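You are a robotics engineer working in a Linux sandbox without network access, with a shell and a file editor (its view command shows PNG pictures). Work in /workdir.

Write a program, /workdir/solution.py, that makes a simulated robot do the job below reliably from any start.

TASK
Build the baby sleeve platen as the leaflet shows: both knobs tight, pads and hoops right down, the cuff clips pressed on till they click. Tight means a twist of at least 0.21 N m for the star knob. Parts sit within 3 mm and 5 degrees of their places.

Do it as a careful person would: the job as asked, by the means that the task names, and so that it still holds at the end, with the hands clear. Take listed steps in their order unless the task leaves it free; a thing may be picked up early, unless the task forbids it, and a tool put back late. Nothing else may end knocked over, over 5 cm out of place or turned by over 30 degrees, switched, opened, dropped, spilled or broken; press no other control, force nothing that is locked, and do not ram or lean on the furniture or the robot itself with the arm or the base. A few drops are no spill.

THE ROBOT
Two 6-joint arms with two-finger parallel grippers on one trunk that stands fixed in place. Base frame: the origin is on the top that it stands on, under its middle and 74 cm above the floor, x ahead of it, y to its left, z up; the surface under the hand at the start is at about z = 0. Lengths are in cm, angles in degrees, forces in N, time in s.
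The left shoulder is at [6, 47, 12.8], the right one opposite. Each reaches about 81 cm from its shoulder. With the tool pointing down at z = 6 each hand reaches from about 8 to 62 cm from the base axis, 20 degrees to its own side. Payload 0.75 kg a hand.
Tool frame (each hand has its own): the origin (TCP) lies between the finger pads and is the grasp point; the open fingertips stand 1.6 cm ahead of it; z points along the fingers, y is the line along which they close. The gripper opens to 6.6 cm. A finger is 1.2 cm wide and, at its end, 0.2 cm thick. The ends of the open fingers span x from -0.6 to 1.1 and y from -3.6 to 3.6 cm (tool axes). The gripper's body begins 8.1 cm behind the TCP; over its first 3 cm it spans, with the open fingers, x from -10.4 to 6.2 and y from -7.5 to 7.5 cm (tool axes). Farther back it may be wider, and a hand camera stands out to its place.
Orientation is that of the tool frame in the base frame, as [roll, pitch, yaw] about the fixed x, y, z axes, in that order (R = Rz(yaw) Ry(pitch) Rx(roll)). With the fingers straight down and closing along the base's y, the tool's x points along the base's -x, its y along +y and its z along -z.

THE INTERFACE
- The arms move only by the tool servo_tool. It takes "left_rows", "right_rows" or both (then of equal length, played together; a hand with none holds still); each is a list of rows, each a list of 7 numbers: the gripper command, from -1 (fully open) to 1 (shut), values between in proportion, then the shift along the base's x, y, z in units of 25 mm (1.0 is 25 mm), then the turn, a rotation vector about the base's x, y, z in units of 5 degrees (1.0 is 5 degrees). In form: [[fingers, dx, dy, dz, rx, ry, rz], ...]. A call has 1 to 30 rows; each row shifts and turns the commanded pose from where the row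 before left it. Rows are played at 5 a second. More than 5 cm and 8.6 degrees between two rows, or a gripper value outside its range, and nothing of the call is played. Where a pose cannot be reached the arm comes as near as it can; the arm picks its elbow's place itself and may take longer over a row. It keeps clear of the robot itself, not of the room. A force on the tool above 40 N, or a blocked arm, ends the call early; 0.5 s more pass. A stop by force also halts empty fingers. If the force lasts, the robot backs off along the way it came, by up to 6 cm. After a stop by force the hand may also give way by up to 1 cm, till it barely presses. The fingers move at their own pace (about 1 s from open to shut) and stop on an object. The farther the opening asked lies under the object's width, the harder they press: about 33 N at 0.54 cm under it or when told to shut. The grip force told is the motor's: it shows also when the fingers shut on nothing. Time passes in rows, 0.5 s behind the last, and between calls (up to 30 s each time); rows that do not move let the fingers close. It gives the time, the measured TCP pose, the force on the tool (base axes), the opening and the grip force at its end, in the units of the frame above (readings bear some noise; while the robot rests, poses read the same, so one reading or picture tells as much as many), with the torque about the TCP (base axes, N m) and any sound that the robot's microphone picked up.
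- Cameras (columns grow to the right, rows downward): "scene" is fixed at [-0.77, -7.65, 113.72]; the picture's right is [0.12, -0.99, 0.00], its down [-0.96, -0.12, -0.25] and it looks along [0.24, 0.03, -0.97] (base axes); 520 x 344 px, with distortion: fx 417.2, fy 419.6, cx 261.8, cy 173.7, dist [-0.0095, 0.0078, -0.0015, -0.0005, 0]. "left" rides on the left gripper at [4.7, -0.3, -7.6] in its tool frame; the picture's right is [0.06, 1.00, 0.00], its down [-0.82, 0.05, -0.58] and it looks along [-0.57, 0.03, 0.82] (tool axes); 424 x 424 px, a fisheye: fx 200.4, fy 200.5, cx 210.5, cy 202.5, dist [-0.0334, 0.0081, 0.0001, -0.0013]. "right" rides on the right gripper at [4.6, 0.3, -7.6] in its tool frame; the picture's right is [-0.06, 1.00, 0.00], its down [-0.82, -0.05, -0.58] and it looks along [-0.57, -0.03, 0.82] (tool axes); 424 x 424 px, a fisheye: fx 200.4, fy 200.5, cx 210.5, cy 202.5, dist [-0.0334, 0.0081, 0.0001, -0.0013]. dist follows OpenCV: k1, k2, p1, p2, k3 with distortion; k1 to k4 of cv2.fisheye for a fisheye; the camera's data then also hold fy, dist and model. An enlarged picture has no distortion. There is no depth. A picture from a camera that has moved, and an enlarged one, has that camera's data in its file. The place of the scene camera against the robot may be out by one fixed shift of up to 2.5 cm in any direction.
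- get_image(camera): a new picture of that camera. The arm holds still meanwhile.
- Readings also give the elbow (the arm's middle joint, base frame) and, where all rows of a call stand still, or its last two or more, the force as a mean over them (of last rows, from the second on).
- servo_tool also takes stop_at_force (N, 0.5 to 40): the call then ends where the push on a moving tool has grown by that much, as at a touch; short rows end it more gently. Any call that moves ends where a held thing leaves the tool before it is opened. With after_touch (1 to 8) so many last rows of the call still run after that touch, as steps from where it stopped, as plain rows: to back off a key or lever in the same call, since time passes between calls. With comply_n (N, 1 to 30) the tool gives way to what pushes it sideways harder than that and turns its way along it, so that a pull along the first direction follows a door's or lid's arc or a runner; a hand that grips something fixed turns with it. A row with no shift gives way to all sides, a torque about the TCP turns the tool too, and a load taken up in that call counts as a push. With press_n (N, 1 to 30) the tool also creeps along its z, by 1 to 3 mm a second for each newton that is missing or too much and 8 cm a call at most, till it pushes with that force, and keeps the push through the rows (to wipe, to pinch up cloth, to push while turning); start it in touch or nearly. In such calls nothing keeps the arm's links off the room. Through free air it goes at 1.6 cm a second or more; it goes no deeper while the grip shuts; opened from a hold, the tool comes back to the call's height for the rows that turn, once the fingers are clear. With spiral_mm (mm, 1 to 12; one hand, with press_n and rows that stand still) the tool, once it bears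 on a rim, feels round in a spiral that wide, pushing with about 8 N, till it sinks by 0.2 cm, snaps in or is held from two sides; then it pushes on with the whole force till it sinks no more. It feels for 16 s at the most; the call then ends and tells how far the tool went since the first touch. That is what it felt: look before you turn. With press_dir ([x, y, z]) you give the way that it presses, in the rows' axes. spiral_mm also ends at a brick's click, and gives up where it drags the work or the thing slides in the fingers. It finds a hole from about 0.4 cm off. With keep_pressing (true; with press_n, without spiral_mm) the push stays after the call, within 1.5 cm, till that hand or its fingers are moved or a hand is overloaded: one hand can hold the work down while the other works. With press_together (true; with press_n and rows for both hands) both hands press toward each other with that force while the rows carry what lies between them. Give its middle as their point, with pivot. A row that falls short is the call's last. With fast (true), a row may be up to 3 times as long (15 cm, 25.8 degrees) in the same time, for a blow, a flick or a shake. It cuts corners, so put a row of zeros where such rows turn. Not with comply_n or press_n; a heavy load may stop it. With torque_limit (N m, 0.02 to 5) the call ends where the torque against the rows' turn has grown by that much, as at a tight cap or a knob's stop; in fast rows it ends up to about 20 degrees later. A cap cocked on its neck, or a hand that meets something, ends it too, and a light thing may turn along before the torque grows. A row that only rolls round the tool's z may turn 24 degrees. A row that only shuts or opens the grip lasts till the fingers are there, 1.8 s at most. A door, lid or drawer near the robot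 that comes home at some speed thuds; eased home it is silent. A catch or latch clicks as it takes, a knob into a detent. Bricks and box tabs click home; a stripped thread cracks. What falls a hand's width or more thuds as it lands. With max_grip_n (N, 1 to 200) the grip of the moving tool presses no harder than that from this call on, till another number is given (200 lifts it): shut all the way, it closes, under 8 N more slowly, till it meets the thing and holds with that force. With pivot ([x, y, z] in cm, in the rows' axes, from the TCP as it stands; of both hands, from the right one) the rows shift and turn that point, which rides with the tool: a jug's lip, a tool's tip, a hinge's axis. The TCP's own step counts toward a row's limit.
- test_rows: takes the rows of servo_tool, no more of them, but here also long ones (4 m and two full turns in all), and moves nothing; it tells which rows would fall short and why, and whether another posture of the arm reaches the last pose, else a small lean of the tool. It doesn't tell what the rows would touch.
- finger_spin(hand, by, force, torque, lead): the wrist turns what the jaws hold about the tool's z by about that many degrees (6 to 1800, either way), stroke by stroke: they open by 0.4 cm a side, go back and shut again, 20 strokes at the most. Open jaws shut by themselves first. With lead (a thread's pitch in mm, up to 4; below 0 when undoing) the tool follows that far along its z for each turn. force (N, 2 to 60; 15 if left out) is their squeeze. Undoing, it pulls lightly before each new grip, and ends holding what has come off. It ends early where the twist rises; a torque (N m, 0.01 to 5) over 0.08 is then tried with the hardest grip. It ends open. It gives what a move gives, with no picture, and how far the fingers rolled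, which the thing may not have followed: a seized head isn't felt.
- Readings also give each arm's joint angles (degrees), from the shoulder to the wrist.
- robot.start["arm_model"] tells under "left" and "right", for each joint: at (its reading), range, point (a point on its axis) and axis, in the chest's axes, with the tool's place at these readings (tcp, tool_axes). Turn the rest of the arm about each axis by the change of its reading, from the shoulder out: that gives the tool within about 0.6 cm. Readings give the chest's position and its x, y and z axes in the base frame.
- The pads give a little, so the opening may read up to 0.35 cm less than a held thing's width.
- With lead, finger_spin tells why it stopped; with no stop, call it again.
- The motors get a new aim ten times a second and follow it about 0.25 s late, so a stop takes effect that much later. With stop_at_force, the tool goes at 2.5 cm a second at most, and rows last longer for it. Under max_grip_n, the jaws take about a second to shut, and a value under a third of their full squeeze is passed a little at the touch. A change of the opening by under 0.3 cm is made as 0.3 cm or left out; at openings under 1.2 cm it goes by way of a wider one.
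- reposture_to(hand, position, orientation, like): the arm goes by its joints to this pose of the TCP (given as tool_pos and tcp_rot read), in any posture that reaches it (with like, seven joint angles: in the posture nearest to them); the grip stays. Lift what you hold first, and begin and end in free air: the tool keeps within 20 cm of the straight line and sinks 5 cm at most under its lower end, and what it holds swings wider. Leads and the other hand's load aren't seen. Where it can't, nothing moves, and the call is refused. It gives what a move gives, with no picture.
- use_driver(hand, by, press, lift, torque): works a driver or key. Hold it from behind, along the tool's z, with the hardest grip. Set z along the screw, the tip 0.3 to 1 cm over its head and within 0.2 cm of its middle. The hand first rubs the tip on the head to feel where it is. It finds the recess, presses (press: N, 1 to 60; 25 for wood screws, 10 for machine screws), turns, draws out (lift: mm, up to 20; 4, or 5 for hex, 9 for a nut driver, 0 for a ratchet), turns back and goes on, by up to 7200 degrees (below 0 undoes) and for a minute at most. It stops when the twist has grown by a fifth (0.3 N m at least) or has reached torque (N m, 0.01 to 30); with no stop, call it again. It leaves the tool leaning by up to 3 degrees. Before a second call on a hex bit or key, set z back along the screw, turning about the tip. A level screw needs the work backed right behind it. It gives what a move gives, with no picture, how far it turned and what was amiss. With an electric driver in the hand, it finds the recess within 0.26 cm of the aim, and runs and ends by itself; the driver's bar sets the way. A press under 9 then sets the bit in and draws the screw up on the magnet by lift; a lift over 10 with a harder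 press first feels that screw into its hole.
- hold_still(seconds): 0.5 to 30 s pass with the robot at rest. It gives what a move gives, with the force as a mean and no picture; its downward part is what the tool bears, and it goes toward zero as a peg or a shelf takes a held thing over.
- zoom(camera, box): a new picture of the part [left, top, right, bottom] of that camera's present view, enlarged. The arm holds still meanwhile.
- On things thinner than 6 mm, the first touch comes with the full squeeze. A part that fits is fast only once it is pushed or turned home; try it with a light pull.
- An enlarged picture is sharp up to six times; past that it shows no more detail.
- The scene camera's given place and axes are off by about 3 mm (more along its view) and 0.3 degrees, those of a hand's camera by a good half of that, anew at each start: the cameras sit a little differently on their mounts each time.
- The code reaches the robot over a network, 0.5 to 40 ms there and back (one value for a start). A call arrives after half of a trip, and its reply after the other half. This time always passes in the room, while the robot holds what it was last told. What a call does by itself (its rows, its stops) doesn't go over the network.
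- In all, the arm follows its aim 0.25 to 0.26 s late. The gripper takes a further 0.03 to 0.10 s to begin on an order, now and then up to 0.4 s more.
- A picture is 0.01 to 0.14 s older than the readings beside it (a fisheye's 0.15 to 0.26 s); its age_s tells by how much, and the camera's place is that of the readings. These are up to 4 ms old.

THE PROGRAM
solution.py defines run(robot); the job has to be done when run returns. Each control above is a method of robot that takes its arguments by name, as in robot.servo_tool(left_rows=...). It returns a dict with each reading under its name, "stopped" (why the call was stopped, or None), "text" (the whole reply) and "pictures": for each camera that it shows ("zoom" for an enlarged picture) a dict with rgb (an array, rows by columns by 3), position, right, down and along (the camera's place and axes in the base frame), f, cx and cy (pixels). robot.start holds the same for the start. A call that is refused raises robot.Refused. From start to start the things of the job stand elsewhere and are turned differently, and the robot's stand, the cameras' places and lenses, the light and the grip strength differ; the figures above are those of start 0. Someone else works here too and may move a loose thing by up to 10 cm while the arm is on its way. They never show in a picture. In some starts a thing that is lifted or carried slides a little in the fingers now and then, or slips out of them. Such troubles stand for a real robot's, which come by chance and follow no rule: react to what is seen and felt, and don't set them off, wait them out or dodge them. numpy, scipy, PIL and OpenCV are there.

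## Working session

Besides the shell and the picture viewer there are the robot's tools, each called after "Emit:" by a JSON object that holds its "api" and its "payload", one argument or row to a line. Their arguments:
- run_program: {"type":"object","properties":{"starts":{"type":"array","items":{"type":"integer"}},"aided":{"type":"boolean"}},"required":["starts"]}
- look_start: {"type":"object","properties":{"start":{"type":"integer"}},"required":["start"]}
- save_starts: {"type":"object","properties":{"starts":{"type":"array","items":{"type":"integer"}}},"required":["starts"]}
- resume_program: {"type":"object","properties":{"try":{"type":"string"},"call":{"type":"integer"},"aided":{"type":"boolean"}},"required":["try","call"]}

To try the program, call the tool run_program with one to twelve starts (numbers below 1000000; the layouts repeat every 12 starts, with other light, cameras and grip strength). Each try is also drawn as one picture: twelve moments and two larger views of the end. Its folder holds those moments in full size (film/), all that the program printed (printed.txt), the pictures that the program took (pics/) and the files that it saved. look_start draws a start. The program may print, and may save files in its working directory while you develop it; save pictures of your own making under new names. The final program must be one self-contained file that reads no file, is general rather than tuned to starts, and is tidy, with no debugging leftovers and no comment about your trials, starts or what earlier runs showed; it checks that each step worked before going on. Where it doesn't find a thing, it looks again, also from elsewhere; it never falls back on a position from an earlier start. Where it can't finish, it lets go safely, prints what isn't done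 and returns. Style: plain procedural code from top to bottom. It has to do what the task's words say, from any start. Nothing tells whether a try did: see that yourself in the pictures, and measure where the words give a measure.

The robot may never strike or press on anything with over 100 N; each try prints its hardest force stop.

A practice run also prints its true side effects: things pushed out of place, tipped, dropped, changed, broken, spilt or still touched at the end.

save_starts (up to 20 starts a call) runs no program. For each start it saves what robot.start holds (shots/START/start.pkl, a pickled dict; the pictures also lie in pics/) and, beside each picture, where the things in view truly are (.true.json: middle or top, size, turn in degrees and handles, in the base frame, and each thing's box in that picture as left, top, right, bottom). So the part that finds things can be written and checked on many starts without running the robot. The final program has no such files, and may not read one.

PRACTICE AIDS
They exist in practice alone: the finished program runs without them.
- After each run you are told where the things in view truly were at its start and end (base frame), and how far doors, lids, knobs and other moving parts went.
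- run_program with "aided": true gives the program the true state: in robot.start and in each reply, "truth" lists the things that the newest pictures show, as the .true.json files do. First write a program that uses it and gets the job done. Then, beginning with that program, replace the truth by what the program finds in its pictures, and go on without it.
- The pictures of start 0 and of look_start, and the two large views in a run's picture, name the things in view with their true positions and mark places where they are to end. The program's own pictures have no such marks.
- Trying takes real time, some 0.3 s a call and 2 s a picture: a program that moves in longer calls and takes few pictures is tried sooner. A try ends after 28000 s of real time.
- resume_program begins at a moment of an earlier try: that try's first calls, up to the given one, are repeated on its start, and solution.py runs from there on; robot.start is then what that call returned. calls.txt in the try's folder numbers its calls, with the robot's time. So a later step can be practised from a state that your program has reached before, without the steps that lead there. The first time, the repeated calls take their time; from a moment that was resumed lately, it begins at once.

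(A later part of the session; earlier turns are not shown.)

```bash
cd /workdir; cat src/30_arm* src/40_world*
```

```text
# ---------------------------------------------------------------- arm kinematics
# Joints here are: swing, shoulder, elbow, forearm roll, wrist bend, tool roll.

HANDS = ('left', 'right')
SLACK = np.array([0.25, 0.55, 0.3, 0, 0, 0])     # half the play that friction gives a joint
STIFFNESS = np.array([122, 440, 380, 90, 150, 25.0])      # of the joints, N cm per degree
INWARD, OUTWARD = 75.6, 50.0                              # how far an arm may swing
TOOL_AXES = np.array([[0.0, 0, 1], [0, 1, 0], [-1, 0, 0]])

now = {}        # the newest readings
arms = {}       # for each hand: its dimensions, commanded joints, grip and load


class Trouble(Exception):
    """A step did not work; the caller may look again and retry."""


class Displaced(Trouble):
    """The platen is not where it was."""


def set_up_arm(hand):
    model = now['arm_model'][hand]
    points = np.array(model['point'] + [model['tcp']]) + now['chest position']
    upper = points[3] - points[1]
    outward = np.cross(model['axis'][1], UP)
    side = np.sign(points[1, 1])
    limits = np.array(model['range'])[[0, 1, 3, 4, 5, 6]] + [4.0, -4.0]
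    limits[0] = sorted([-INWARD * side, OUTWARD * side])
    limits[2, 0], limits[3], limits[4, 0] = 25, [-80, 80], 8
    arms[hand] = dict(shoulder=points[1], upper=size(upper), fore=size(points[5] - points[3]),
                      tool=size(points[7] - points[5]), side=side, limits=limits, grip=-1.0, load=None, busy=False,
                      bend=np.degrees(np.arctan2(upper @ outward, upper[2])) - model['at'][1])
    arms[hand].update({'aim': joints(hand), 'calibrated': False, 'fingers found': False, 'lens': now['pictures'][hand],
                       'camera': inv(read_pose(hand)) @ camera_pose(now['pictures'][hand])})


def about(axis, degrees):
    """Rotation matrices about the x, y or z axis (0, 1, 2) for an array of angles."""
    a = np.radians(degrees)
    i, j = (axis + 1) % 3, (axis + 2) % 3
    R = np.zeros(np.shape(a) + (3, 3))
    R[..., axis, axis] = 1
    R[..., i, i] = R[..., j, j] = np.cos(a)
    R[..., j, i], R[..., i, j] = np.sin(a), -np.sin(a)
    return R


def links(hand, q):
    """Elbow, wrist and tool pose at the joints q (or at an array of them)."""
    arm, q = arms[hand], np.asarray(q, float)
    swing = about(2, q[..., 0])
    elbow = arm['shoulder'] + arm['upper'] * (swing @ about(1, q[..., 1] + arm['bend']))[..., 2]
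    fore = swing @ about(1, q[..., 1] + q[..., 2] - 90)
    wrist = elbow + arm['fore'] * fore[..., 0]
    T = np.zeros(q.shape[:-1] + (4, 4))
    T[..., :3, :3] = fore @ about(0, q[..., 3]) @ about(1, q[..., 4]) @ about(0, q[..., 5]) @ TOOL_AXES
    T[..., :3, 3] = wrist + arm['tool'] * T[..., :3, 2]
    T[..., 3, 3] = 1
    return elbow, wrist, T


def forward(hand, q):
    return links(hand, q)[2]


def backward(hand, T):
    """Joints for a tool pose (or an array of them); out of reach, the elbow comes out straight."""
    arm = arms[hand]
    wrist = T[..., :3, 3] - arm['tool'] * T[..., :3, 2] - arm['shoulder']
    swing = np.degrees(np.arctan2(wrist[..., 1], wrist[..., 0]))
    out, far = np.hypot(wrist[..., 0], wrist[..., 1]), np.linalg.norm(wrist, axis=-1)
    cosine = (far ** 2 - arm['upper'] ** 2 - arm['fore'] ** 2) / (2 * arm['upper'] * arm['fore'])
    fold = np.arccos(np.clip(cosine, -1, 1))
    lead = np.arctan2(arm['fore'] * np.sin(fold), arm['upper'] + arm['fore'] * np.cos(fold))
    shoulder = np.degrees(np.arctan2(out, wrist[..., 2]) - lead) - arm['bend']
    elbow = np.degrees(fold) + arm['bend']
    fore = about(2, swing) @ about(1, shoulder + elbow - 90)
    W = np.swapaxes(fore, -1, -2) @ T[..., :3, :3] @ TOOL_AXES.T
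    hand_joints = np.degrees([np.arctan2(W[..., 1, 0], -W[..., 2, 0]), np.arccos(np.clip(W[..., 0, 0], -1, 1)),
                              np.arctan2(W[..., 0, 1], W[..., 0, 2])])
    return np.stack([swing, shoulder, elbow, *hand_joints], -1)


def leeway(hand, q):
    """Degrees left to the nearest joint limit; negative beyond one or out of reach."""
    limits = arms[hand]['limits']
    return np.minimum(q - limits[:, 0], limits[:, 1] - q).min(-1)


def read_pose(hand):
    roll, pitch, yaw = now[hand + '_tcp_rot']
    return pose(*now[hand + '_tool_pos'], yaw, pitch, roll)


def joints(hand):
    return backward(hand, read_pose(hand))


# ---------------------------------------------------------------- where the arms truly are
# Each arm's errors: its shift against the scene camera (3), the offsets of its joints (6)
# and their sag (4).  A Kalman filter learns them from what the hand cameras see, along
# with how far the platen has been pushed (x, y, yaw).

DOUBT = np.array([0.3, 0.3, 0.4, 1.2, 1.5, 1.5, 2.0, 2.0, 2.0, 0.5, 0.5, 0.5, 0.5])
DRIFT = np.array([0.02, 0.02, 0.02, 0.04, 0.06, 0.06, 0.1, 0.1, 0.1, 0, 0, 0, 0])
belief = {}


def forget_errors():
    shared = np.diag(np.r_[1.5, 1.5, np.zeros(len(DOUBT) - 2)] ** 2)
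    doubt = np.kron(np.eye(2), np.diag(DOUBT ** 2)) + np.kron(np.ones((2, 2)), shared)
    belief.update(errors=np.zeros((2, len(DOUBT))), doubt=np.pad(doubt, (0, 3)))


def unsettle(reach):
    """Note that the platen may have been pushed by about so many cm."""
    belief['doubt'][-3:, -3:] += np.diag([reach, reach, 4 * reach]) ** 2


def joint_errors(hand, q, errors):
    elbow, wrist, T = links(hand, q)
    swing = about(2, q[..., 0])
    out, across, tool = swing[..., 0], swing[..., 1], T[..., :3, 2]
    loads = [np.sum((wrist - arms[hand]['shoulder']) * out, -1) / 15 - 2.7, np.sum((wrist - elbow) * out, -1) / 8 - 3,
             np.sum(tool * across, -1) * 2, np.sum(tool * out, -1) * 2]
    total = np.zeros_like(q) + errors[3:9]
    total[..., 1:5] += np.stack(loads, -1) * errors[9:]
    return total


def where(hand, q, change=0.0):
    """True elbow, wrist and tool pose when the joints read q."""
    errors = belief['errors'][HANDS.index(hand)] + change
    elbow, wrist, T = links(hand, q + joint_errors(hand, q, errors))
    T[..., :3, 3] += errors[:3]
    return elbow + errors[:3], wrist + errors[:3], T


def tool(hand):
    return where(hand, joints(hand))[2]


def solve(hand, T):
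    """What the joints must read for the tool to be truly at T."""
    errors = belief['errors'][HANDS.index(hand)]
    true = backward(hand, pose(*-errors[:3]) @ T)
    return true - joint_errors(hand, true - joint_errors(hand, true, errors), errors)


def learn(hand, seen, known, noise, is_platen):
    """Update the errors from a body seen at one pose and known to be at another.

    Gives the step by which the platen seems to have been pushed, or None if the sight isn't credible."""
    q, index, n = joints(hand), HANDS.index(hand), len(DOUBT)
    in_tool = inv(tool(hand)) @ seen
    slope = np.zeros((6, 2, n))
    slope[:, index] = np.array([gap(seen, where(hand, q, e)[2] @ in_tool) for e in 0.01 * np.eye(n)]).T / 0.01
    level = np.eye(6)[:, [0, 1, 5]]
    slope = np.c_[slope.reshape(6, -1), -level * is_platen]
    drift = np.diag(np.r_[np.kron(np.eye(2)[index], DRIFT ** 2), 0, 0, 0])
    doubt = belief['doubt'] + drift / 2
    miss, weight = gap(seen, known), np.linalg.inv(slope @ doubt @ slope.T + noise)
    print('    surprise', round(miss @ weight @ miss, 1))  # dev
    if miss @ weight @ miss > 36:
        belief['doubt'] = doubt + 6 * drift
        unsettle(0.3 * is_platen)
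        return None
    gain = doubt @ slope.T @ weight
    step = gain @ miss
    belief.update(errors=belief['errors'] + step[:-3].reshape(2, n), doubt=doubt - gain @ slope @ doubt)
    return level @ step[-3:]


# ---------------------------------------------------------------- moving

def play(robot, hand, path, rest=1, **options):
    """Command the joints along the path, then rest so many rows.  Tells why it stopped."""
    arm = arms[hand]
    poses = forward(hand, np.vstack([arm['aim'], *path]))
    rows = [[arm['grip'], *(gap(a, b) / [2.5, 2.5, 2.5, 5, 5, 5]).tolist()] for a, b in zip(poses, poses[1:])]
    rows += [[arm['grip']] + [0.0] * 6] * rest
    fell_short = False
    for first in range(0, len(rows), 30):
        now.update(robot.servo_tool(**{hand + '_rows': rows[first:first + 30]}, **options))
        remarks(hand)  # dev
        if now['stopped']:
            arm['aim'] = joints(hand)
            return now['stopped']
        fell_short |= 'out of reach' in now['text']
    if len(path):
        arm['aim'] = joints(hand) if fell_short else np.array(path[-1])
    return None


def paced(hand, waypoints, stride):
    """Joint steps through the waypoints that move the tool by at most stride cm, eased at both ends."""
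    dense = np.vstack([waypoints[0]] + [np.linspace(a, b, 13)[1:] for a, b in zip(waypoints, waypoints[1:])])
    poses = forward(hand, dense)
    steps = np.array([gap(a, b) for a, b in zip(poses, poses[1:])])
    effort = np.maximum(np.linalg.norm(steps[:, :3], axis=1) / stride, np.linalg.norm(steps[:, 3:], axis=1) / 7.5)
    done = np.r_[0, np.cumsum(effort + 1e-9)]
    n = int(np.ceil(done[-1] + (1.5 if done[-1] > 0.5 else 0)))
    speed = np.minimum(np.minimum(np.arange(n) + 1, n - np.arange(n)) / 2.5, 1)
    marks = np.cumsum(speed) / speed.sum() * done[-1]
    return np.stack([np.interp(marks, done, joint) for joint in dense.T], 1)


def push(hand):
    return now[hand + '_wrist_force'][2]


def bearing(hand, q, force):
    """How far beyond q the joints must be commanded for the fingertips to push with this force."""
    tips = forward(hand, q + np.vstack([np.zeros(6), 0.01 * np.eye(6)]))[:, :3] @ [0, 0, TIP, 1]
    return np.degrees((tips[1:] - tips[0]) / 0.01) @ force / STIFFNESS


def drive(robot, hand, waypoints, stride=4.0, touch=np.inf, force=(0, 0, 0), wobble=0.0, **options):
    """Take the joints through the waypoints, with the play taken up in the way they go.

    The fingertips push with the force at the end, and swing wobble cm to all sides on the way.
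    While the upward force stays under touch, what is left between command and reading
    is friction and sag, and is noted so."""
    arm, start = arms[hand], joints(hand)
    aims = [arm['aim']]
    for a, b in zip([start, *waypoints], waypoints):
        lag = np.sign(b - a) * SLACK * (np.abs(b - a) > 0.05)
        aims.append(b + lag + bearing(hand, b, force))
    path = paced(hand, aims, stride)
    rows = np.arange(len(path))
    swing = np.degrees(wobble / arm['tool']) * np.sin(0.8 * rows) * ramp(rows[::-1], 0, 3)
    path[:, 3:5] += swing[:, None] * np.c_[np.cos(0.21 * rows), np.sin(0.21 * rows)]
    stopped = play(robot, hand, path, **options)
    if push(hand) < touch and not stopped and not any(force):
        q = joints(hand)
        went = np.abs(q - start) > 0.12
        noted = q + np.where(went, lag, arm['aim'] - q).clip(-SLACK, SLACK)
        trust = np.where((SLACK > 0) | (np.abs(q - start).max() > 3), 1.0, 0.5)
        arm['aim'] = arm['aim'] + trust * (noted - arm['aim'])
    return stopped


def shift(robot, hand, T, stride=2.0, **options):
    """Take the tool to T in a straight line."""
    start = tool(hand)
    step = gap(start, T)
    n = int(max(size(step[:3]) / 2.5, size(step[3:]) / 15)) + 1
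    path = solve(hand, np.array([moved(start, step * (k + 1) / n) for k in range(n)]))
    if leeway(hand, path).min() < -3:
        raise Trouble('out of reach')
    return drive(robot, hand, list(path), stride, **options)


def trimmed(hand, T, point):
    """Joints that put a point riding with the tool in its place, without the two stickiest joints moving."""
    q, used = solve(hand, T), [1, 3, 4, 5]
    q[[0, 2]] = joints(hand)[[0, 2]]
    for _ in range(2):
        poses = where(hand, q + np.vstack([np.zeros(6), 0.01 * np.eye(6)[used]]))[2]
        miss = np.array([np.r_[apply(T, point) - apply(S, point), gap(S, T)[5]] for S in poses])
        q[used] += np.linalg.lstsq((miss[0] - miss[1:]).T / 0.01, miss[0], rcond=0.02)[0]
    return q


def steer(robot, hand, T, point=(0, 0, 0), within=0.07, **options):
    """Take the tool to T in free air, and correct it till the point is within so many cm, sideways."""
    goal = solve(hand, T)
    for _ in range(3):
        if np.abs(joints(hand) - goal)[[0, 2]].max() > 0.3 and shift(robot, hand, T, rest=0, **options):
            raise Trouble(now['stopped'])
    if np.abs(joints(hand) - goal)[[0, 2]].max() > 1.8:
        raise Trouble("the %s arm won't go where it is sent" % hand)
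    for _ in range(3):
        miss = apply(T, point) - apply(tool(hand), point)
        if size(miss * [1, 1, 0.5]) < within and abs(gap(tool(hand), T)[5]) < 0.4:
            break
        if drive(robot, hand, [trimmed(hand, T, point)], rest=0):
            raise Trouble(now['stopped'])
    print('    steered', (apply(tool(hand), point) - apply(T, point)).round(2), gap(T, tool(hand))[3:].round(1))  # dev


def roll(robot, hand, angle, step, **options):
    """Turn the tool about its own axis, so many degrees a row."""
    n = int(abs(angle) / step) + 1
    return play(robot, hand, arms[hand]['aim'] + np.outer(np.arange(1, n + 1) / n, [0, 0, 0, 0, 0, angle]), **options)


def set_fingers(robot, hand, opening):
    arms[hand]['grip'] = float(np.clip(1 - 2 * opening / OPEN, -1, 1))
    play(robot, hand, [], rest=2)
    return now[hand + '_grip_width']


# ---------------------------------------------------------------- the room
# A part is a dict: its kind, its pose (None while it is lost), and once it is built in,
# its seat, which is its pose on the base, its sway there, whether it is fast (screwed tight or clicked on),
# and whether it has been seen to be home.

parts = []
NO_SOLIDS = np.zeros((0, 6, 4))
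scene = {}          # the scene camera's place and the error of its height; the table's sides
SWAY = 1.3          # how far a part can turn on its pins
FOOT = 11.2, 7.0    # radius and height of the room round its foot that an arm refuses to enter
OVERHANG = 3.5      # how far the arms may go beyond the table's sides


def the(kind):
    return next(part for part in parts if part['kind'] == kind)


def carried(part):
    return any(arms[hand]['load'] is part for hand in HANDS)


def resting(*but):
    """The parts whose places are known and that are not in a hand."""
    return [part for part in parts if part['pose'] is not None and not carried(part) and all(part is not p for p in but)]


def in_platen(part):
    return part['kind'] == 'base' or part['seat'] is not None


def perched(part):
    """Whether a loose part lies on something instead of on the table."""
    return part['seat'] is None and not np.allclose(laid(part['kind'], part['pose']), part['pose'], atol=0.01)


def carrier(part):
    """The part that this one moves with: its bed, or else itself."""
    return support_of(part['kind'], part['seat']) if part['seat'] is not None and RULES[part['kind']]['on'] == 'bed' else part


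def seat_pose(kind, seat):
    support = support_of(kind, seat)
    return support['pose'] @ (seat if support['seat'] is None else inv(support['seat']) @ seat)


def move_platen(T):
    """Note the base's pose, and with it that of all that is built in."""
    the('base')['pose'] = T
    for part in (part for kind in ORDER for part in built(kind)):
        pivot = RULES[part['kind']]['keys'].mean(0)
        part['pose'] = None if T is None else seat_pose(part['kind'], part['seat']) @ pose(*pivot, part['sway']) @ pose(*-pivot)


def group_of(some, origin):
    return [(part['kind'], inv(origin) @ part['pose']) for part in some]


def bodies_of(some, origin):
    """Parts as bodies for a fit, one for each part; those that are built in can sway about their guides."""
    bodies = []
    for part in some:
        sway = np.zeros(6)
        if part['seat'] is not None:
            pivot = apply(part['pose'], RULES[part['kind']]['keys'].mean(0))
            sway = SWAY / 2 * np.r_[np.radians(np.cross(UP, origin[:3, 3] - pivot)), UP]
        bodies.append((group_of([p for p in some if carrier(p) is part], origin), np.outer(sway, sway)))
    return bodies


def solids_of(some, T=np.eye(4)):
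    return np.concatenate([NO_SOLIDS, *[placed(SHAPES[part['kind']]['solids'], T @ part['pose']) for part in some]])


def beam(a, b, half):
    along = unit(b - a)
    across = unit(np.cross(along, [0.01, 0.02, 1]))
    T = pose(*a)
    T[:3, :3] = np.c_[along, across, np.cross(along, across)]
    return placed(block(-half, size(b - a) + half, -half, half, -half, half), T)


def octagon(centre, radius, height):
    side = 0.42 * radius
    return [placed(block(-radius, radius, -side, side, -2, height), pose(*centre, 0, yaw)) for yaw in (0, 45, 90, 135)]


def trunk_solids():
    """The pole with its head, and the two plinths that the arms turn on."""
    origin = pose(*belief['errors'][:, :2].mean(0))
    solids = [block(-3.8, 3.8, -3.8, 3.8, 0, 7), beam(np.array([0, 0, 5.0]), np.array([-16, 0, 56.0]), 2.5),
              block(-18, -10, -6, 6, 60, 74), *octagon((0, 0), 5, 1)]
    for hand in HANDS:
        solids += octagon(arms[hand]['shoulder'][:2], 10.5, 2) + octagon(arms[hand]['shoulder'][:2], 7, 17)
    return placed(np.array(solids), origin)


def arm_solids(hand, q):
    """Upper arm, forearm, and the gripper with its fingers."""
    elbow, wrist, T = where(hand, q)
    return np.array([beam(arms[hand]['shoulder'] + [0, 0, 4], elbow, 4.5), beam(elbow, wrist, 4.0),
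                     placed(block(-12.5, 6.5, -4, 4, -20, -7), T), placed(block(-3, 3, -8, 8, -12, -4), T),
                     placed(block(-2, 2.5, -5.5, 5.5, -4, 2), T)])


def other(hand):
    return HANDS[1 - HANDS.index(hand)]


def obstacles(hand, *but):
    return np.concatenate([solids_of(resting(*but)), trunk_solids(), arm_solids(other(hand), joints(other(hand)))])


@functools.lru_cache(maxsize=200)
def gripper_balls(opening):
    """Balls that cover the gripper, as rows of place (tool frame) and radius."""
    balls = []
    for side, back in itertools.product((1, -1), (0, 0.8, 1.7, 2.7, 4, 5.5, 7.2)):
        for outer in (1, -1) if back else (1,):
            ends = [finger_corner(side, across, outer, back, opening) for across in (1, -1)]
            balls += [[*point, 0.06 * back] for point in np.linspace(*ends, 3 if back > 1 else 2)]
    for box in ((-2.5, 2.5, -7.5, 7.5, -11, -7.6), (5.9, 5.9, -1.2, 1.2, -9.6, -7.4), (-10.7, -5, -2.5, 2.5, -10.3, -10.3),
                (-12.2, -12.2, -2.5, 2.5, -13.4, -13.4), (-8.7, 3, -2.5, 2.5, -16, -16)):
        balls += [[*point, 0.6] for point in lattice(box, 5.1)]
    return np.array(balls)


def inside_sides(points):
    """How far points lie inside the nearer side of the table."""
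    return np.minimum(points[..., 1] - scene['sides'][0], scene['sides'][1] - points[..., 1])


def clearance(hand, q, solids, balls, table=True):
    """For each row of joints, how far the balls on the tool and the arm stay from the solids and the room's limits."""
    elbow, wrist, T = where(hand, q)
    on_tool, as_read = (np.einsum('nij,pj->npi', S[:, :3, :3], balls[:, :3]) + S[:, None, :3, 3] for S in (T, forward(hand, q)))
    upper = about(2, q[:, 0]) @ about(1, q[:, 1])
    on_arm = np.stack([elbow + share * (wrist - elbow) for share in np.linspace(0, 1, 5)]
                      + [elbow + upper @ (-6, side, 0) for side in (3, -3)], 1)
    points, radii = np.concatenate([on_tool, on_arm], 1), np.r_[balls[:, 3], np.full(5, 4.5), 2.0, 2.0]
    room = np.minimum(distances(points, solids), inside_sides(points) + OVERHANG)
    off_foot = np.maximum(np.linalg.norm(as_read[..., :2] - arms[hand]['shoulder'][:2], axis=2) - FOOT[0], as_read[..., 2] - FOOT[1])
    if table:
        room = np.minimum(room, points[..., 2])
    return np.minimum((room - radii).min(1), (off_foot - balls[:, 3])[:, :len(gripper_balls(OPEN))].min(1))


def tool_balls(hand):
    """The gripper as it is now, with what it holds."""
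    balls, load = gripper_balls(round(now[hand + '_grip_width'], 1)), arms[hand]['load']
    if load is None:
        return balls
    hull = apply(load['grip'], SHAPES[load['kind']]['hull'])
    return np.vstack([balls, np.c_[hull, np.zeros(len(hull))]])


# ---------------------------------------------------------------- routes

TUCKED = np.array([0, -20.0, 100, 0, 100, 0])
STANCES = (TUCKED, np.array([0, -5.0, 75, 0, 110, 0]), np.array([0, -5.0, 105, 0, 80, 0]))


def detours(hand, a, b):
    """Ways from the joints a to the joints b, as lists of waypoints."""
    def lifted(q, height):
        return solve(hand, raised(where(hand, q)[2], height))

    def drawn_in(q, stance, roll):
        return np.r_[q[0], stance[1:5], roll[5]]
    yield [b]
    for height in (4, 9, 16):
        yield [lifted(a, height), b]
        yield [lifted(b, height), b]
        yield [lifted(a, height), lifted(b, height), b]
    for stance, height in itertools.product(STANCES, (0, 8)):
        for first, second in ((a, b), (a, a), (b, b)):
            yield [lifted(a, height), drawn_in(a, stance, first), drawn_in(b, stance, second), lifted(b, height), b]


def travel(robot, hand, goal):
    """Take the arm to these joints, clear of everything that is known."""
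    start, solids, balls = joints(hand), obstacles(hand), tool_balls(hand)
    wanted = min(2.5, clearance(hand, np.array([start, goal]), solids, balls).min() - 0.3)
    best, most = None, -np.inf
    for way in detours(hand, start, goal):
        if leeway(hand, np.array(way)).min() < min(0, leeway(hand, np.array([start, goal])).min()) - 0.5:
            continue
        room = clearance(hand, paced(hand, [start, *way], 2.5), solids, balls).min()
        if room > most:
            best, most = way, room
        if room >= wanted:
            break
    print('  travel', hand, goal.round(), 'ways', best and len(best), 'room', round(most, 1), round(wanted, 1))  # dev
    if most < min(0.5, wanted):
        raise Trouble('no clear way')
    stopped = drive(robot, hand, best)
    if stopped:
        raise Trouble(stopped)


def park(robot, hand):
    if np.abs(joints(hand) - TUCKED).max() > 8:
        travel(robot, hand, TUCKED)
```

```bash
cd /workdir; cat src/50_look*
```

```text
# ---------------------------------------------------------------- looking with a hand's camera

gains = {}                              # white balance of each camera
TILE = 120                              # side of an enlarged part of a hand's picture
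SLIPS = [pose(), pose(1), pose(-1), pose(z=0.6),        # how a held part may have slid or tipped between the fingertips
         *[pose(0.36, 0, 1.2, pitch=way * pitch) @ pose(-0.36, 0, -1.2) for pitch in (7, 14, 22, 30, 40, 50) for way in (1, -1)]]
COVERED = dict(clip=0.82, knob=0.62)     # the least coverage of parts whose other rests have edges that might fit
FLAT = spread(1, 1, 0.25, 0.8, 0.8, 10)  # how a part on the table may differ from a first guess
ROUGH = spread(2, 2, 2, 5, 5, 10)       # the same for a hand whose errors are not yet known


def take(robot, camera, box=None):
    if box is None:
        now.update(robot.get_image(camera=camera))
    else:
        now.update(robot.zoom(camera=camera, box=[int(round(edge)) for edge in box]))
    pic = now['pictures'][camera if box is None else 'zoom']
    if camera not in gains and table_colour(pic['rgb']) is not None:
        gains[camera] = white_gains(pic['rgb'])
    return balanced(pic, gains.get(camera, 1.0))


def camera_pose(pic):
    T = pose(*pic['position'])
    T[:3, :3] = Rotation.from_matrix(np.c_[pic['right'], pic['down'], pic['along']]).as_matrix()
    return T


def carried_over(pic, T):
    """The picture as it would have been taken with everything moved by T."""
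    right, down, along, position = (T @ camera_pose(pic))[:3].T
    return dict(pic, right=right, down=down, along=along, position=position, robot=placed(pic['robot'], T))


def stamp(hand, pics, T):
    """Give a hand's pictures the place that its camera has with the tool at T, and the robot's solids."""
    fingers = np.array([finger_solid(side, now[hand + '_grip_width']) for side in (1, -1)])
    solids = np.concatenate([placed(fingers, T, 0.06), trunk_solids(), arm_solids(other(hand), joints(other(hand)))])
    right, down, along, position = (T @ arms[hand]['camera'])[:3].T
    for pic in pics:
        pic.update(right=right, down=down, along=along, position=position, robot=solids)


def photograph(robot, hand, points=()):
    """The hand's picture, and enlarged ones round these points, once the arm is at rest."""
    now.update(robot.hold_still(seconds=0.5))
    pics, centres = [take(robot, hand)], []
    stamp(hand, pics, tool(hand))
    middle_pixel = np.array([pics[0]['cx'], pics[0]['cy']])
    for point in points:
        out = project(pics[0], np.array(point)) - middle_pixel
        centre = middle_pixel + out * min(1, 140 / size(out))
        if size(out) < 200 and all(np.abs(centre - c).max() > 0.35 * TILE for c in centres):
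            centres.append(centre)
            pics.append(take(robot, hand, [*centre - TILE / 2, *centre + TILE / 2]))
    stamp(hand, pics, tool(hand))
    return pics


def find_fingers(robot, hand):
    """Correct the camera's place on the gripper by where it sees the open fingers."""
    set_fingers(robot, hand, OPEN)
    T = tool(hand)
    pics = photograph(robot, hand, apply(T, [(0.4, 3.5, 1), (0.4, -3.5, 1)]))
    for pic in pics:
        pic['robot'] = NO_SOLIDS
    seen, _, share, count = fit_pose(pics, [('fingers', pose())], T, spread(0.2, 0.2, 0.25, 0.01, 0.01, 0.01, axes=T),
                                     NO_SOLIDS, (0.7, 0.4, 0.2, 0.1, 0.06))
    print('  fingers', hand, (inv(T) @ seen)[:3, 3].round(2), round(share, 2), count)  # dev
    if share > 0.6:
        arms[hand]['camera'] = inv(seen) @ T @ arms[hand]['camera']
    return share > 0.6


def load_solids(hand, T):
    load = arms[hand]['load']
    return NO_SOLIDS if load is None else placed(SHAPES[load['kind']]['solids'], T @ load['grip'], 0.12)


def recognise(hand, pics, some, origin, guess):
    """Fit known parts in the hand's picture as one group, and learn the arm's errors from them.

    Gives the pose of their origin in the tool frame, or None."""
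    T, is_platen, bodies = tool(hand), any(map(in_platen, some)), bodies_of(some, origin)
    blockers = np.concatenate([load_solids(hand, T), solids_of(resting(*some), guess)])
    fits = [fit_bodies(pics[:1], bodies, guess @ origin, spread(0.7, 0.7, 0.7, 2, 2, 2), blockers, reaches)
            for reaches in ((0.7, 0.35, 0.15), (1.6, 1.2, 0.6, 0.3, 0.15))]
    seen, doubt, share, count, steps = fits[fits[1][3] > 1.1 * fits[0][3]]
    print('  orient', 'platen' if is_platen else 'loose', gap(seen, origin).round(2), round(share, 2), count, 'sd', np.sqrt(np.diag(doubt)).round(2), [round(p['sway'] + s[5], 1) for p, s in zip(some, steps) if p['kind'] == 'bed' and is_platen])  # dev
    record('orient', hand, pics[:1], [(b[0], moved(seen, s)) for b, s in zip(bodies, steps)], blockers)  # dev
    if share < 0.5 or count < 40:
        return None
    pushed = learn(hand, seen, origin, 2 * doubt + spread(0.12, 0.12, 0.1, 0.3, 0.3, 0.35), is_platen)
    if pushed is None:
        return None
    for part, step in zip(some, steps):
        part['sway'] = float(np.clip(part['sway'] + step[5], -SWAY, SWAY))
    move_platen(moved(the('base')['pose'], pushed))
    stamp(hand, pics, tool(hand))
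    return inv(T) @ seen


def orient(hand, pics, guess=np.eye(4)):
    """A view: a hand's pictures, and the motions that take the known poses to where they show things:
    one for the platen (None if it isn't made out), and one for the loose parts."""
    base = recognise(hand, pics, list(filter(in_platen, resting())), the('base')['pose'], guess)
    origin = pose(*apply(tool(hand), (0, 0, 3))[:2])
    near = [part for part in resting() if not in_platen(part) and part['kind'] != 'leaflet'
            and size(part['pose'][:2, 3] - origin[:2, 3]) < 22 + tool(hand)[2, 3] / 2]
    seen = recognise(hand, pics, near, origin, np.eye(4))
    return dict(pics=pics, platen=None if base is None else tool(hand) @ base @ inv(the('base')['pose']),
                left_over=np.eye(4) if seen is None else tool(hand) @ seen @ inv(origin))


def look(robot, hand, points=()):
    return orient(hand, photograph(robot, hand, points))


def by_its_holes(pics, riser, T, blockers):
    """The pose of a riser that is seen at T, turned round or rolled over as the holes in its top show; or None."""
    upright, holes = T if lean(T) < 45 else T @ inv(ON_SIDE), np.zeros(2)
    for end, x in itertools.product((0, 1), RULES['riser']['keys'][:, 0]):
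        rings = np.c_[np.vstack([ring(x, 0, 0.18, 8), ring(x, 0, 0.75, 8)]), np.full(16, RISER)]
        points = apply(upright @ pose(yaw=180 * end), rings)
        for pic in pics[::-1]:
            uv = project(pic, points)
            if in_view(pic, uv).all() and not hidden(pic['position'], points, np.concatenate([pic['robot'], blockers])).any():
                hole, top = np.split(sample(pic['img'], uv[None])[0], 2)
                holes[end] += min(np.linalg.norm(hole - top.mean(0), axis=1).mean() / (size(top.mean(0)) + 10), 0.4) - 0.15
                break
    print('  holes', holes.round(2))  # dev
    if holes.max() > 0.15:
        return upright @ pose(yaw=180 * (holes[1] > holes[0] + 0.1))
    if lean(T) > 45 or holes.max() > -0.08:
        return T
    return None if riser['source'] is None else rolled_over(riser, T)


def rolled_over(riser, T):
    """The pose of a riser that seems to stand at T but lies on its side, having rolled away from where it was taken."""
    return T @ pose(yaw=180 * (apply(inv(T), riser['source'])[1] < 0)) @ ON_SIDE


def fit_part(pics, kind, expected, doubt, blockers, slides=(0,)):
    """A part's pose near the expected one, or slid so far along its length; and the share of its edges that agree."""
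    starts = [pose(yaw=yaw) for yaw in range(-24, 37, 12)] if kind == 'knob' else [pose(slide) for slide in slides]
    fits = [fit_pose(pics, [(kind, pose())], expected @ S, doubt, blockers, (0.9, 0.5, 0.25, 0.12, 0.07)) for S in starts]
    T, _, share, count = max(fits, key=lambda fit: fit[2] - 0.02 * size(gap(expected, fit[0])[:3]))
    print('  measure', kind, gap(expected, T).round(2), round(share, 2), count, [round(fit[2], 2) for fit in fits])  # dev
    return min(alike(kind, T), key=lambda S: size(gap(S, expected)[3:])), share * (count >= 25)


def measure(hand, view, part, afresh):
    """Where a part is in the view, or None if it is not about where it was.  Afresh, less is taken for granted."""
    kind, pics, left_over = part['kind'], view['pics'], view['left_over']
    if (in_platen(part) or perched(part)) and view['platen'] is not None:
        left_over = view['platen']
    blockers = np.concatenate([solids_of(resting(part), left_over), load_solids(hand, tool(hand))])
    doubt = spread(0.3, 0.3, 0.2, 1.5, 1.5, 10) if part['seat'] is not None or perched(part) else FLAT
    slides = (0, 1.5, -1.5, 3, -3) if afresh and not in_platen(part) and kind != 'clip' else (0,)
    T, share = fit_part(pics, kind, left_over @ part['pose'], doubt, blockers, slides)
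    record('measure', hand, pics, [([(kind, pose())], T)], blockers)  # dev
    if kind in ('clip', 'knob'): print('  cover', round(coverage(pics, kind, T, blockers), 2))  # dev
    if kind == 'riser' and part['seat'] is None and share > 0.35:
        lie = by_its_holes(pics, part, T, blockers)
        if lie is None:
            return None
        if size(gap(T, lie)[3:]) > 45:
            part['pose'] = settled(kind, inv(left_over) @ lie)
            raise Trouble('the riser lies another way round')
    if share < 0.55 or (afresh and kind in COVERED and part['seat'] is None and coverage(pics, kind, T, blockers) < COVERED[kind]):
        return None
    if not in_platen(part):
        part['pose'] = settled(kind, inv(left_over) @ T)
    return T


def measure_load(hand, pics):
    """Note how the part lies between the fingers.  Tells whether it could be made out.

    It is taken to lie about as it was gripped, unless a slipped pose suits the pictures better."""
    load, T = arms[hand]['load'], tool(hand)
    squashed = np.diag([1, (now[hand + '_grip_width'] + 0.11) / 3 if load['kind'] == 'pad' else 1, 1, 1])
    shapes = [(load['kind'], load['gripped'] @ squashed)]
    best = fit_pose(pics, shapes, T, spread(0.1, 0.06, 0.1, 1, 1, 1, axes=T), NO_SOLIDS, (0.15, 0.08, 0.05))
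    slipped = False
    for k, slip in enumerate(SLIPS):
        if best[2] > (0.75 if k else 0.9):
            break
        fit = fit_pose(pics, shapes, T @ slip, spread(0.4, 0.1, 0.4, 1.5, 5, 1.5, axes=T), NO_SOLIDS,
                       (0.6, 0.3, 0.15, 0.08, 0.05))
        if fit[2] > best[2] + 0.04:
            best, slipped = fit, True
    seen, doubt, share, count = best
    print('  load', load['kind'], gap(np.eye(4), inv(T) @ seen).round(2), round(share, 2), count, slipped * 'SLIPPED')  # dev
    record('load', hand, pics, [(shapes, seen)], tool=T)  # dev
    if share < 0.45 or count < 25:
        return False
    load['grip'] = inv(T) @ seen @ load['gripped']
    if slipped:
        load['gripped'] = load['grip']
    return True


def find_again(view, part):
    """Search the view for a loose part that is not where it was.  It counts as lost if it isn't there.

    Gives its pose in the view if it lies much as it did."""
    kind, left_over, before = part['kind'], view['left_over'], part['pose']
    centre = apply(before, middle(kind))[:2]
    found = find(view['pics'], kind, centre - 14, centre + 14, solids_of(resting(part), left_over), 1, FLAT)
    part['pose'] = laid(kind, inv(left_over) @ found[0]) if found else None
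    for T in alike(kind, part['pose']) if found else ():
        if size(gap(before, T)[:3]) < 2.5 and size(gap(before, T)[3:]) < 12:
            part['pose'] = T
            return left_over @ T
    return None


def vantage(hand, target, height, yaws):
    """Clear joints from which the hand's camera looks at the target, with the tool at the first yaw that does."""
    poses = np.array([pose(*target[:2], height, yaw) @ pose(back, pitch=pitch, roll=180)
                      for yaw in yaws for back, pitch in ((6, 0), (6, 20), (0, 0), (12, 20), (0, -20))])
    q = solve(hand, poses)
    good = (leeway(hand, q) > 3) & (clearance(hand, q, obstacles(hand), tool_balls(hand)) > 4)
    return q[good.argmax()] if good.any() else None


def calibrate(robot, hand):
    """Learn an arm's errors from looks at the base and the parts round it, with the tool turned different ways."""
    base, side, looks = the('base'), arms[hand]['side'], 0
    for turned, out, height in ((0, 0, 20), (90, 0, 14), (-90, 8, 14), (0, 22, 14)):
        yaws = side * (60 + turned + np.array([0, 25, -25, 50, -50]))
        q = vantage(hand, base['pose'][:3, 3] + [2, side * out, 0], height, yaws)
        if q is None:
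            continue
        travel(robot, hand, q)
        pics, guess = photograph(robot, hand), np.eye(4)
        if looks < 2:
            centre = base['pose'][:2, 3]
            found = find(pics, 'base', centre - 16, centre + 16, NO_SOLIDS, 1, ROUGH)
            guess = found[0] @ inv(base['pose']) if found else guess
        looks += orient(hand, pics, guess)['platen'] is not None
    if looks < 2:
        raise Displaced("the %s hand's camera can't make out the base" % hand)
    arms[hand]['calibrated'] = True


# ---------------------------------------------------------------- searching the table

TABLE = np.array([[-12, -62], [68, 62]])
SCENE_TILE = np.array([150, 100])
missed = {}     # for each kind, poses on the platen at which the fingers failed to get it


def missing():
    return [part for part in parts if part['pose'] is None and part['seat'] is None]


def find_platen(pics):
    """Note where the base is, with all that is built in on it, if the pictures show it."""
    taken = solids_of(resting())
    move_platen(pose())
    bodies = bodies_of(list(filter(in_platen, resting())), pose())
    fits = [fit_bodies(pics, bodies, S, FLAT, taken, (1.6, 1.2, 0.6, 0.3, 0.15, 0.1)) for kind in ('base', 'platen')
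            for T in likely_poses(pics, kind, *TABLE, taken, 1) for S in variants(kind, T)]
    print('  find platen', [(fit[0][:3, 3].round(1), round(heading(fit[0])), round(fit[2], 2), fit[3]) for fit in fits])  # dev
    best = max((fit for fit in fits if fit[2] > 0.6), key=lambda fit: fit[3], default=None)
    move_platen(best and laid('base', best[0]))


def find_missing(pics, left_over=np.eye(4), low=TABLE[0], high=TABLE[1]):
    if the('base')['pose'] is None:
        unsettle(0.1)
        if built('riser'):
            return find_platen(pics)
    for kind in dict.fromkeys(part['kind'] for part in missing()):
        lost = [part for part in missing() if part['kind'] == kind]
        bounds = (np.maximum(low, (35, -35)), np.minimum(high, (68, 35))) if kind == 'leaflet' else (low, high)
        if (bounds[1] - bounds[0]).min() > 10:
            for part, T in zip(lost, find(pics, kind, *bounds, solids_of(resting(), left_over), len(lost), FLAT)):
                part['pose'] = laid(kind, inv(left_over) @ T)


def perches(kind):
    """The ways in which a part may lie on the platen or lean against it: its tilt, and the height of its lowest point."""
    ways = [(pose(), level) for level in (DECK + RIM, DECK + BED, PLATE)]
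    if kind not in ('knob', 'clip'):
        ways += [(pose(roll=way * angle), 0) for angle in (20, 42, 64, 86) for way in (1, -1)]
        ways += [(pose(pitch=way * angle), level) for angle, level in ((5, 0), (13, 0), (23, 0), (14, PLATE)) for way in (1, -1)]
    return ways


def sightings(pics, kind, taken):
    """Rays from the camera along which the colours on and round the platen suit a part, each with the part's heading."""
    centre, found = apply(the('base')['pose'], (-3, 0, 0))[:2], []
    for level in (DECK + RIM, DECK + BED, PLATE, 0):
        lowered = [carried_over(pic, pose(z=-level)) for pic in pics]
        for T in likely_poses(lowered, kind, centre - 26, centre + 26, placed(taken, pose(z=-level)), 3):
            ray = unit(apply(raised(T, level), middle(kind)) - pics[0]['position'])
            if all(size(ray - other_ray) > 0.035 or abs(T[:3, 0] @ S[:3, 1]) > 0.17 for other_ray, S in found):
                found.append((ray, T))
    return found


def fits_on_platen(view, kind):
    """Poses on the platen, or against it, in which a part suits the view: rows of merit, kind and pose."""
    pics, taken, fits = [carried_over(pic, inv(view['platen'])) for pic in view['pics']], solids_of(resting()), []
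    eye, hull = pics[0]['position'], SHAPES[kind]['hull']
    for (ray, flat), (tilt, level) in itertools.product(sightings(pics, kind, taken), perches(kind)):
        for T in variants(kind, flat) @ tilt:
            spot = apply(T, middle(kind))
            height = level + spot[2] - apply(T, hull)[:, 2].min()
            T = pose(*eye + ray * (height - eye[2]) / ray[2] - spot) @ T
            if in_sight(pics[0], kind, T, taken) < 0.5:
                continue
            T, _, share, count = fit_pose(pics, [(kind, pose())], T, spread(1.2, 1.2, 0.8, 8, 8, 10), taken, (1.6, 0.9, 0.5, 0.25, 0.12))
            possible = apply(T, hull)[:, 2].min() > -0.6 and not overlap(kind, T, placed(taken, pose(), -0.3))
            if share > 0.6 and count > 20 and possible and in_sight(pics[0], kind, T, taken) > 0.6:
                misses = sum(size(gap(T, S)[:3]) < 2 for S in missed.get(kind, ()))
                fits.append((share + 0.2 * coverage(pics, kind, T, taken) - 0.15 * misses, kind, T))
    print('  astray', kind, [(round(m, 2), apply(T, middle(kind)).round(1), round(lean(T))) for m, _, T in sorted(fits, key=lambda f: -f[0])[:4]])  # dev
    return fits


def adopt(fits, least):
    """Take the best of these fits for missing parts, if their merit is at least this.  One on a seat counts as built in."""
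    for merit, kind, T in sorted(fits, key=lambda fit: -fit[0]):
        part = next((part for part in missing() if part['kind'] == kind), None)
        if part is None or merit < least or overlap(kind, T, placed(solids_of(loose(kind)), pose(), 1.0)):
            continue
        part['pose'] = settled(kind, T)
        for seat in (S for seat in free_seats(kind) if kind == next_kind() for S in alike(kind, seat)):
            if on_guides(kind, inv(seat_pose(kind, seat)) @ T):
                part.update(seat=seat, home=False, tries=0)


def find_sides(pic):
    """Widen the table's known sides to where the scene camera's picture shows its top."""
    view, points = top_view([pic], (0, -74), (70, 74), 0)
    across = points[0, (likeness(np.nan_to_num(view), 'teal') > 0.5).mean(0) > 0.15, 1]
    scene['sides'] = [across.min(initial=scene['sides'][0]), across.max(initial=scene['sides'][1])]


def scene_pictures(robot):
    """The scene camera's picture, and enlarged ones that cover the table."""
    pics = [take(robot, 'scene')]
    find_sides(pics[0])
    pixels = project(pics[0], lattice((*TABLE[:, 0], *TABLE[:, 1], 0, 0), 6))
    low, high = np.maximum(pixels.min(0), 0), np.minimum(pixels.max(0), pics[0]['rgb'].shape[1::-1])
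    counts = np.ceil((high - low - 10) / (SCENE_TILE - 10)).astype(int)
    for corner in itertools.product(*map(np.linspace, low, high - SCENE_TILE, counts)):
        if ((pixels > corner) & (pixels < corner + SCENE_TILE)).all(1).sum() > 3:
            pics.append(take(robot, 'scene', [*corner, *corner + SCENE_TILE]))
    solids = np.concatenate([trunk_solids(), *[arm_solids(hand, joints(hand)) for hand in HANDS]])
    for pic in pics:
        pic['robot'] = solids
    for kind in ('base', 'bed', 'hoop'):
        if scene['lift'] is None:
            found = find(pics, kind, *TABLE, NO_SOLIDS, 1, spread(1, 1, 1.5, 0.3, 0.3, 10))
            scene['lift'] = found[0][2, 3] if found else None
    for pic in pics:
        pic['position'] = pic['position'] - [0, 0, scene['lift'] or 0]
    return pics


def stand_aside(robot, eye, spots, wanted):
    """Put each arm where it hides least of the wanted spots from the eye.  Tells which stay hidden."""
    covered = np.zeros(len(spots), bool)
    for hand in HANDS:
        q = np.array([stance + [arms[hand]['side'] * swing, 0, 0, 0, 0, 0] for stance in STANCES[:2] for swing in (0, 15, -30, -60)])
        q = q[clearance(hand, q, obstacles(hand), tool_balls(hand)) > 1]
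        shadows = [hidden(eye, spots, arm_solids(hand, stance)) for stance in q]
        best = np.argmin([wanted[mask].sum() for mask in shadows])
        travel(robot, hand, q[best])
        covered |= shadows[best]
    return covered


def spot_base(robot, hand):
    """Look for the base with a hand's camera, whose errors may still be unknown."""
    park(robot, other(hand))
    q = vantage(hand, (24, 0), 24, arms[hand]['side'] * np.array([60, 30, 90]))
    if q is not None:
        travel(robot, hand, q)
        pics = photograph(robot, hand)
        unsettle(1.5)
        if built('riser'):
            return find_platen(pics)
        for T in find(pics, 'base', *TABLE, NO_SOLIDS, 1, ROUGH):
            move_platen(laid('base', T))


def search(robot):
    """Find the missing parts: with the scene camera, the arms standing in different ways; then with the hands."""
    spots = lattice((0, 58, -52, 52, 0, 0), 4)
    wanted = np.ones(len(spots))
    for _ in range(3):
        if not missing():
            return
        covered = stand_aside(robot, scene['eye'], spots, wanted)
        wanted[~covered] *= 0.1
        pics = scene_pictures(robot)
        if scene['lift'] is not None:
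            find_missing(pics)
        record('scene', 'scene', pics[:1], [([(p['kind'], p['pose']) for p in resting()], pose())])  # dev
    for hand in HANDS:
        if the('base')['pose'] is None:
            spot_base(robot, hand)
    if the('base')['pose'] is not None:
        search_with_hands(robot)


def search_with_hands(robot):
    """Look over the platen and the table from close by.  A part that has been carried may have fallen on the platen."""
    fits = []
    for spot, hand in itertools.product((None, (38, 8), (18, 22), (40, 35), (18, 2), (24, 45)), HANDS):
        if not missing():
            return
        make_ready(robot, hand)
        target = np.multiply(spot, (1, arms[hand]['side'])) if spot else the('base')['pose'][:2, 3]
        q = vantage(hand, target, 22, (0, 45, -45, 90, -90, 135, -135))
        if q is None:
            continue
        travel(robot, hand, q)
        view = look(robot, hand)
        find_missing(view['pics'], view['left_over'], target - 25, target + 25)
        for kind in dict.fromkeys(part['kind'] for part in missing() if part['source'] is not None):
            fits += [] if view['platen'] is None else fits_on_platen(view, kind)
        adopt(fits, 0.95)
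    adopt(fits, 0.3)


def make_ready(robot, hand):
    """Give this hand the table, and see that its errors are known."""
    park(robot, other(hand))
    for _ in range(2):
        if not arms[hand]['fingers found']:
            arms[hand]['fingers found'] = find_fingers(robot, hand)
        if not arms[hand]['calibrated']:
            calibrate(robot, hand)
```

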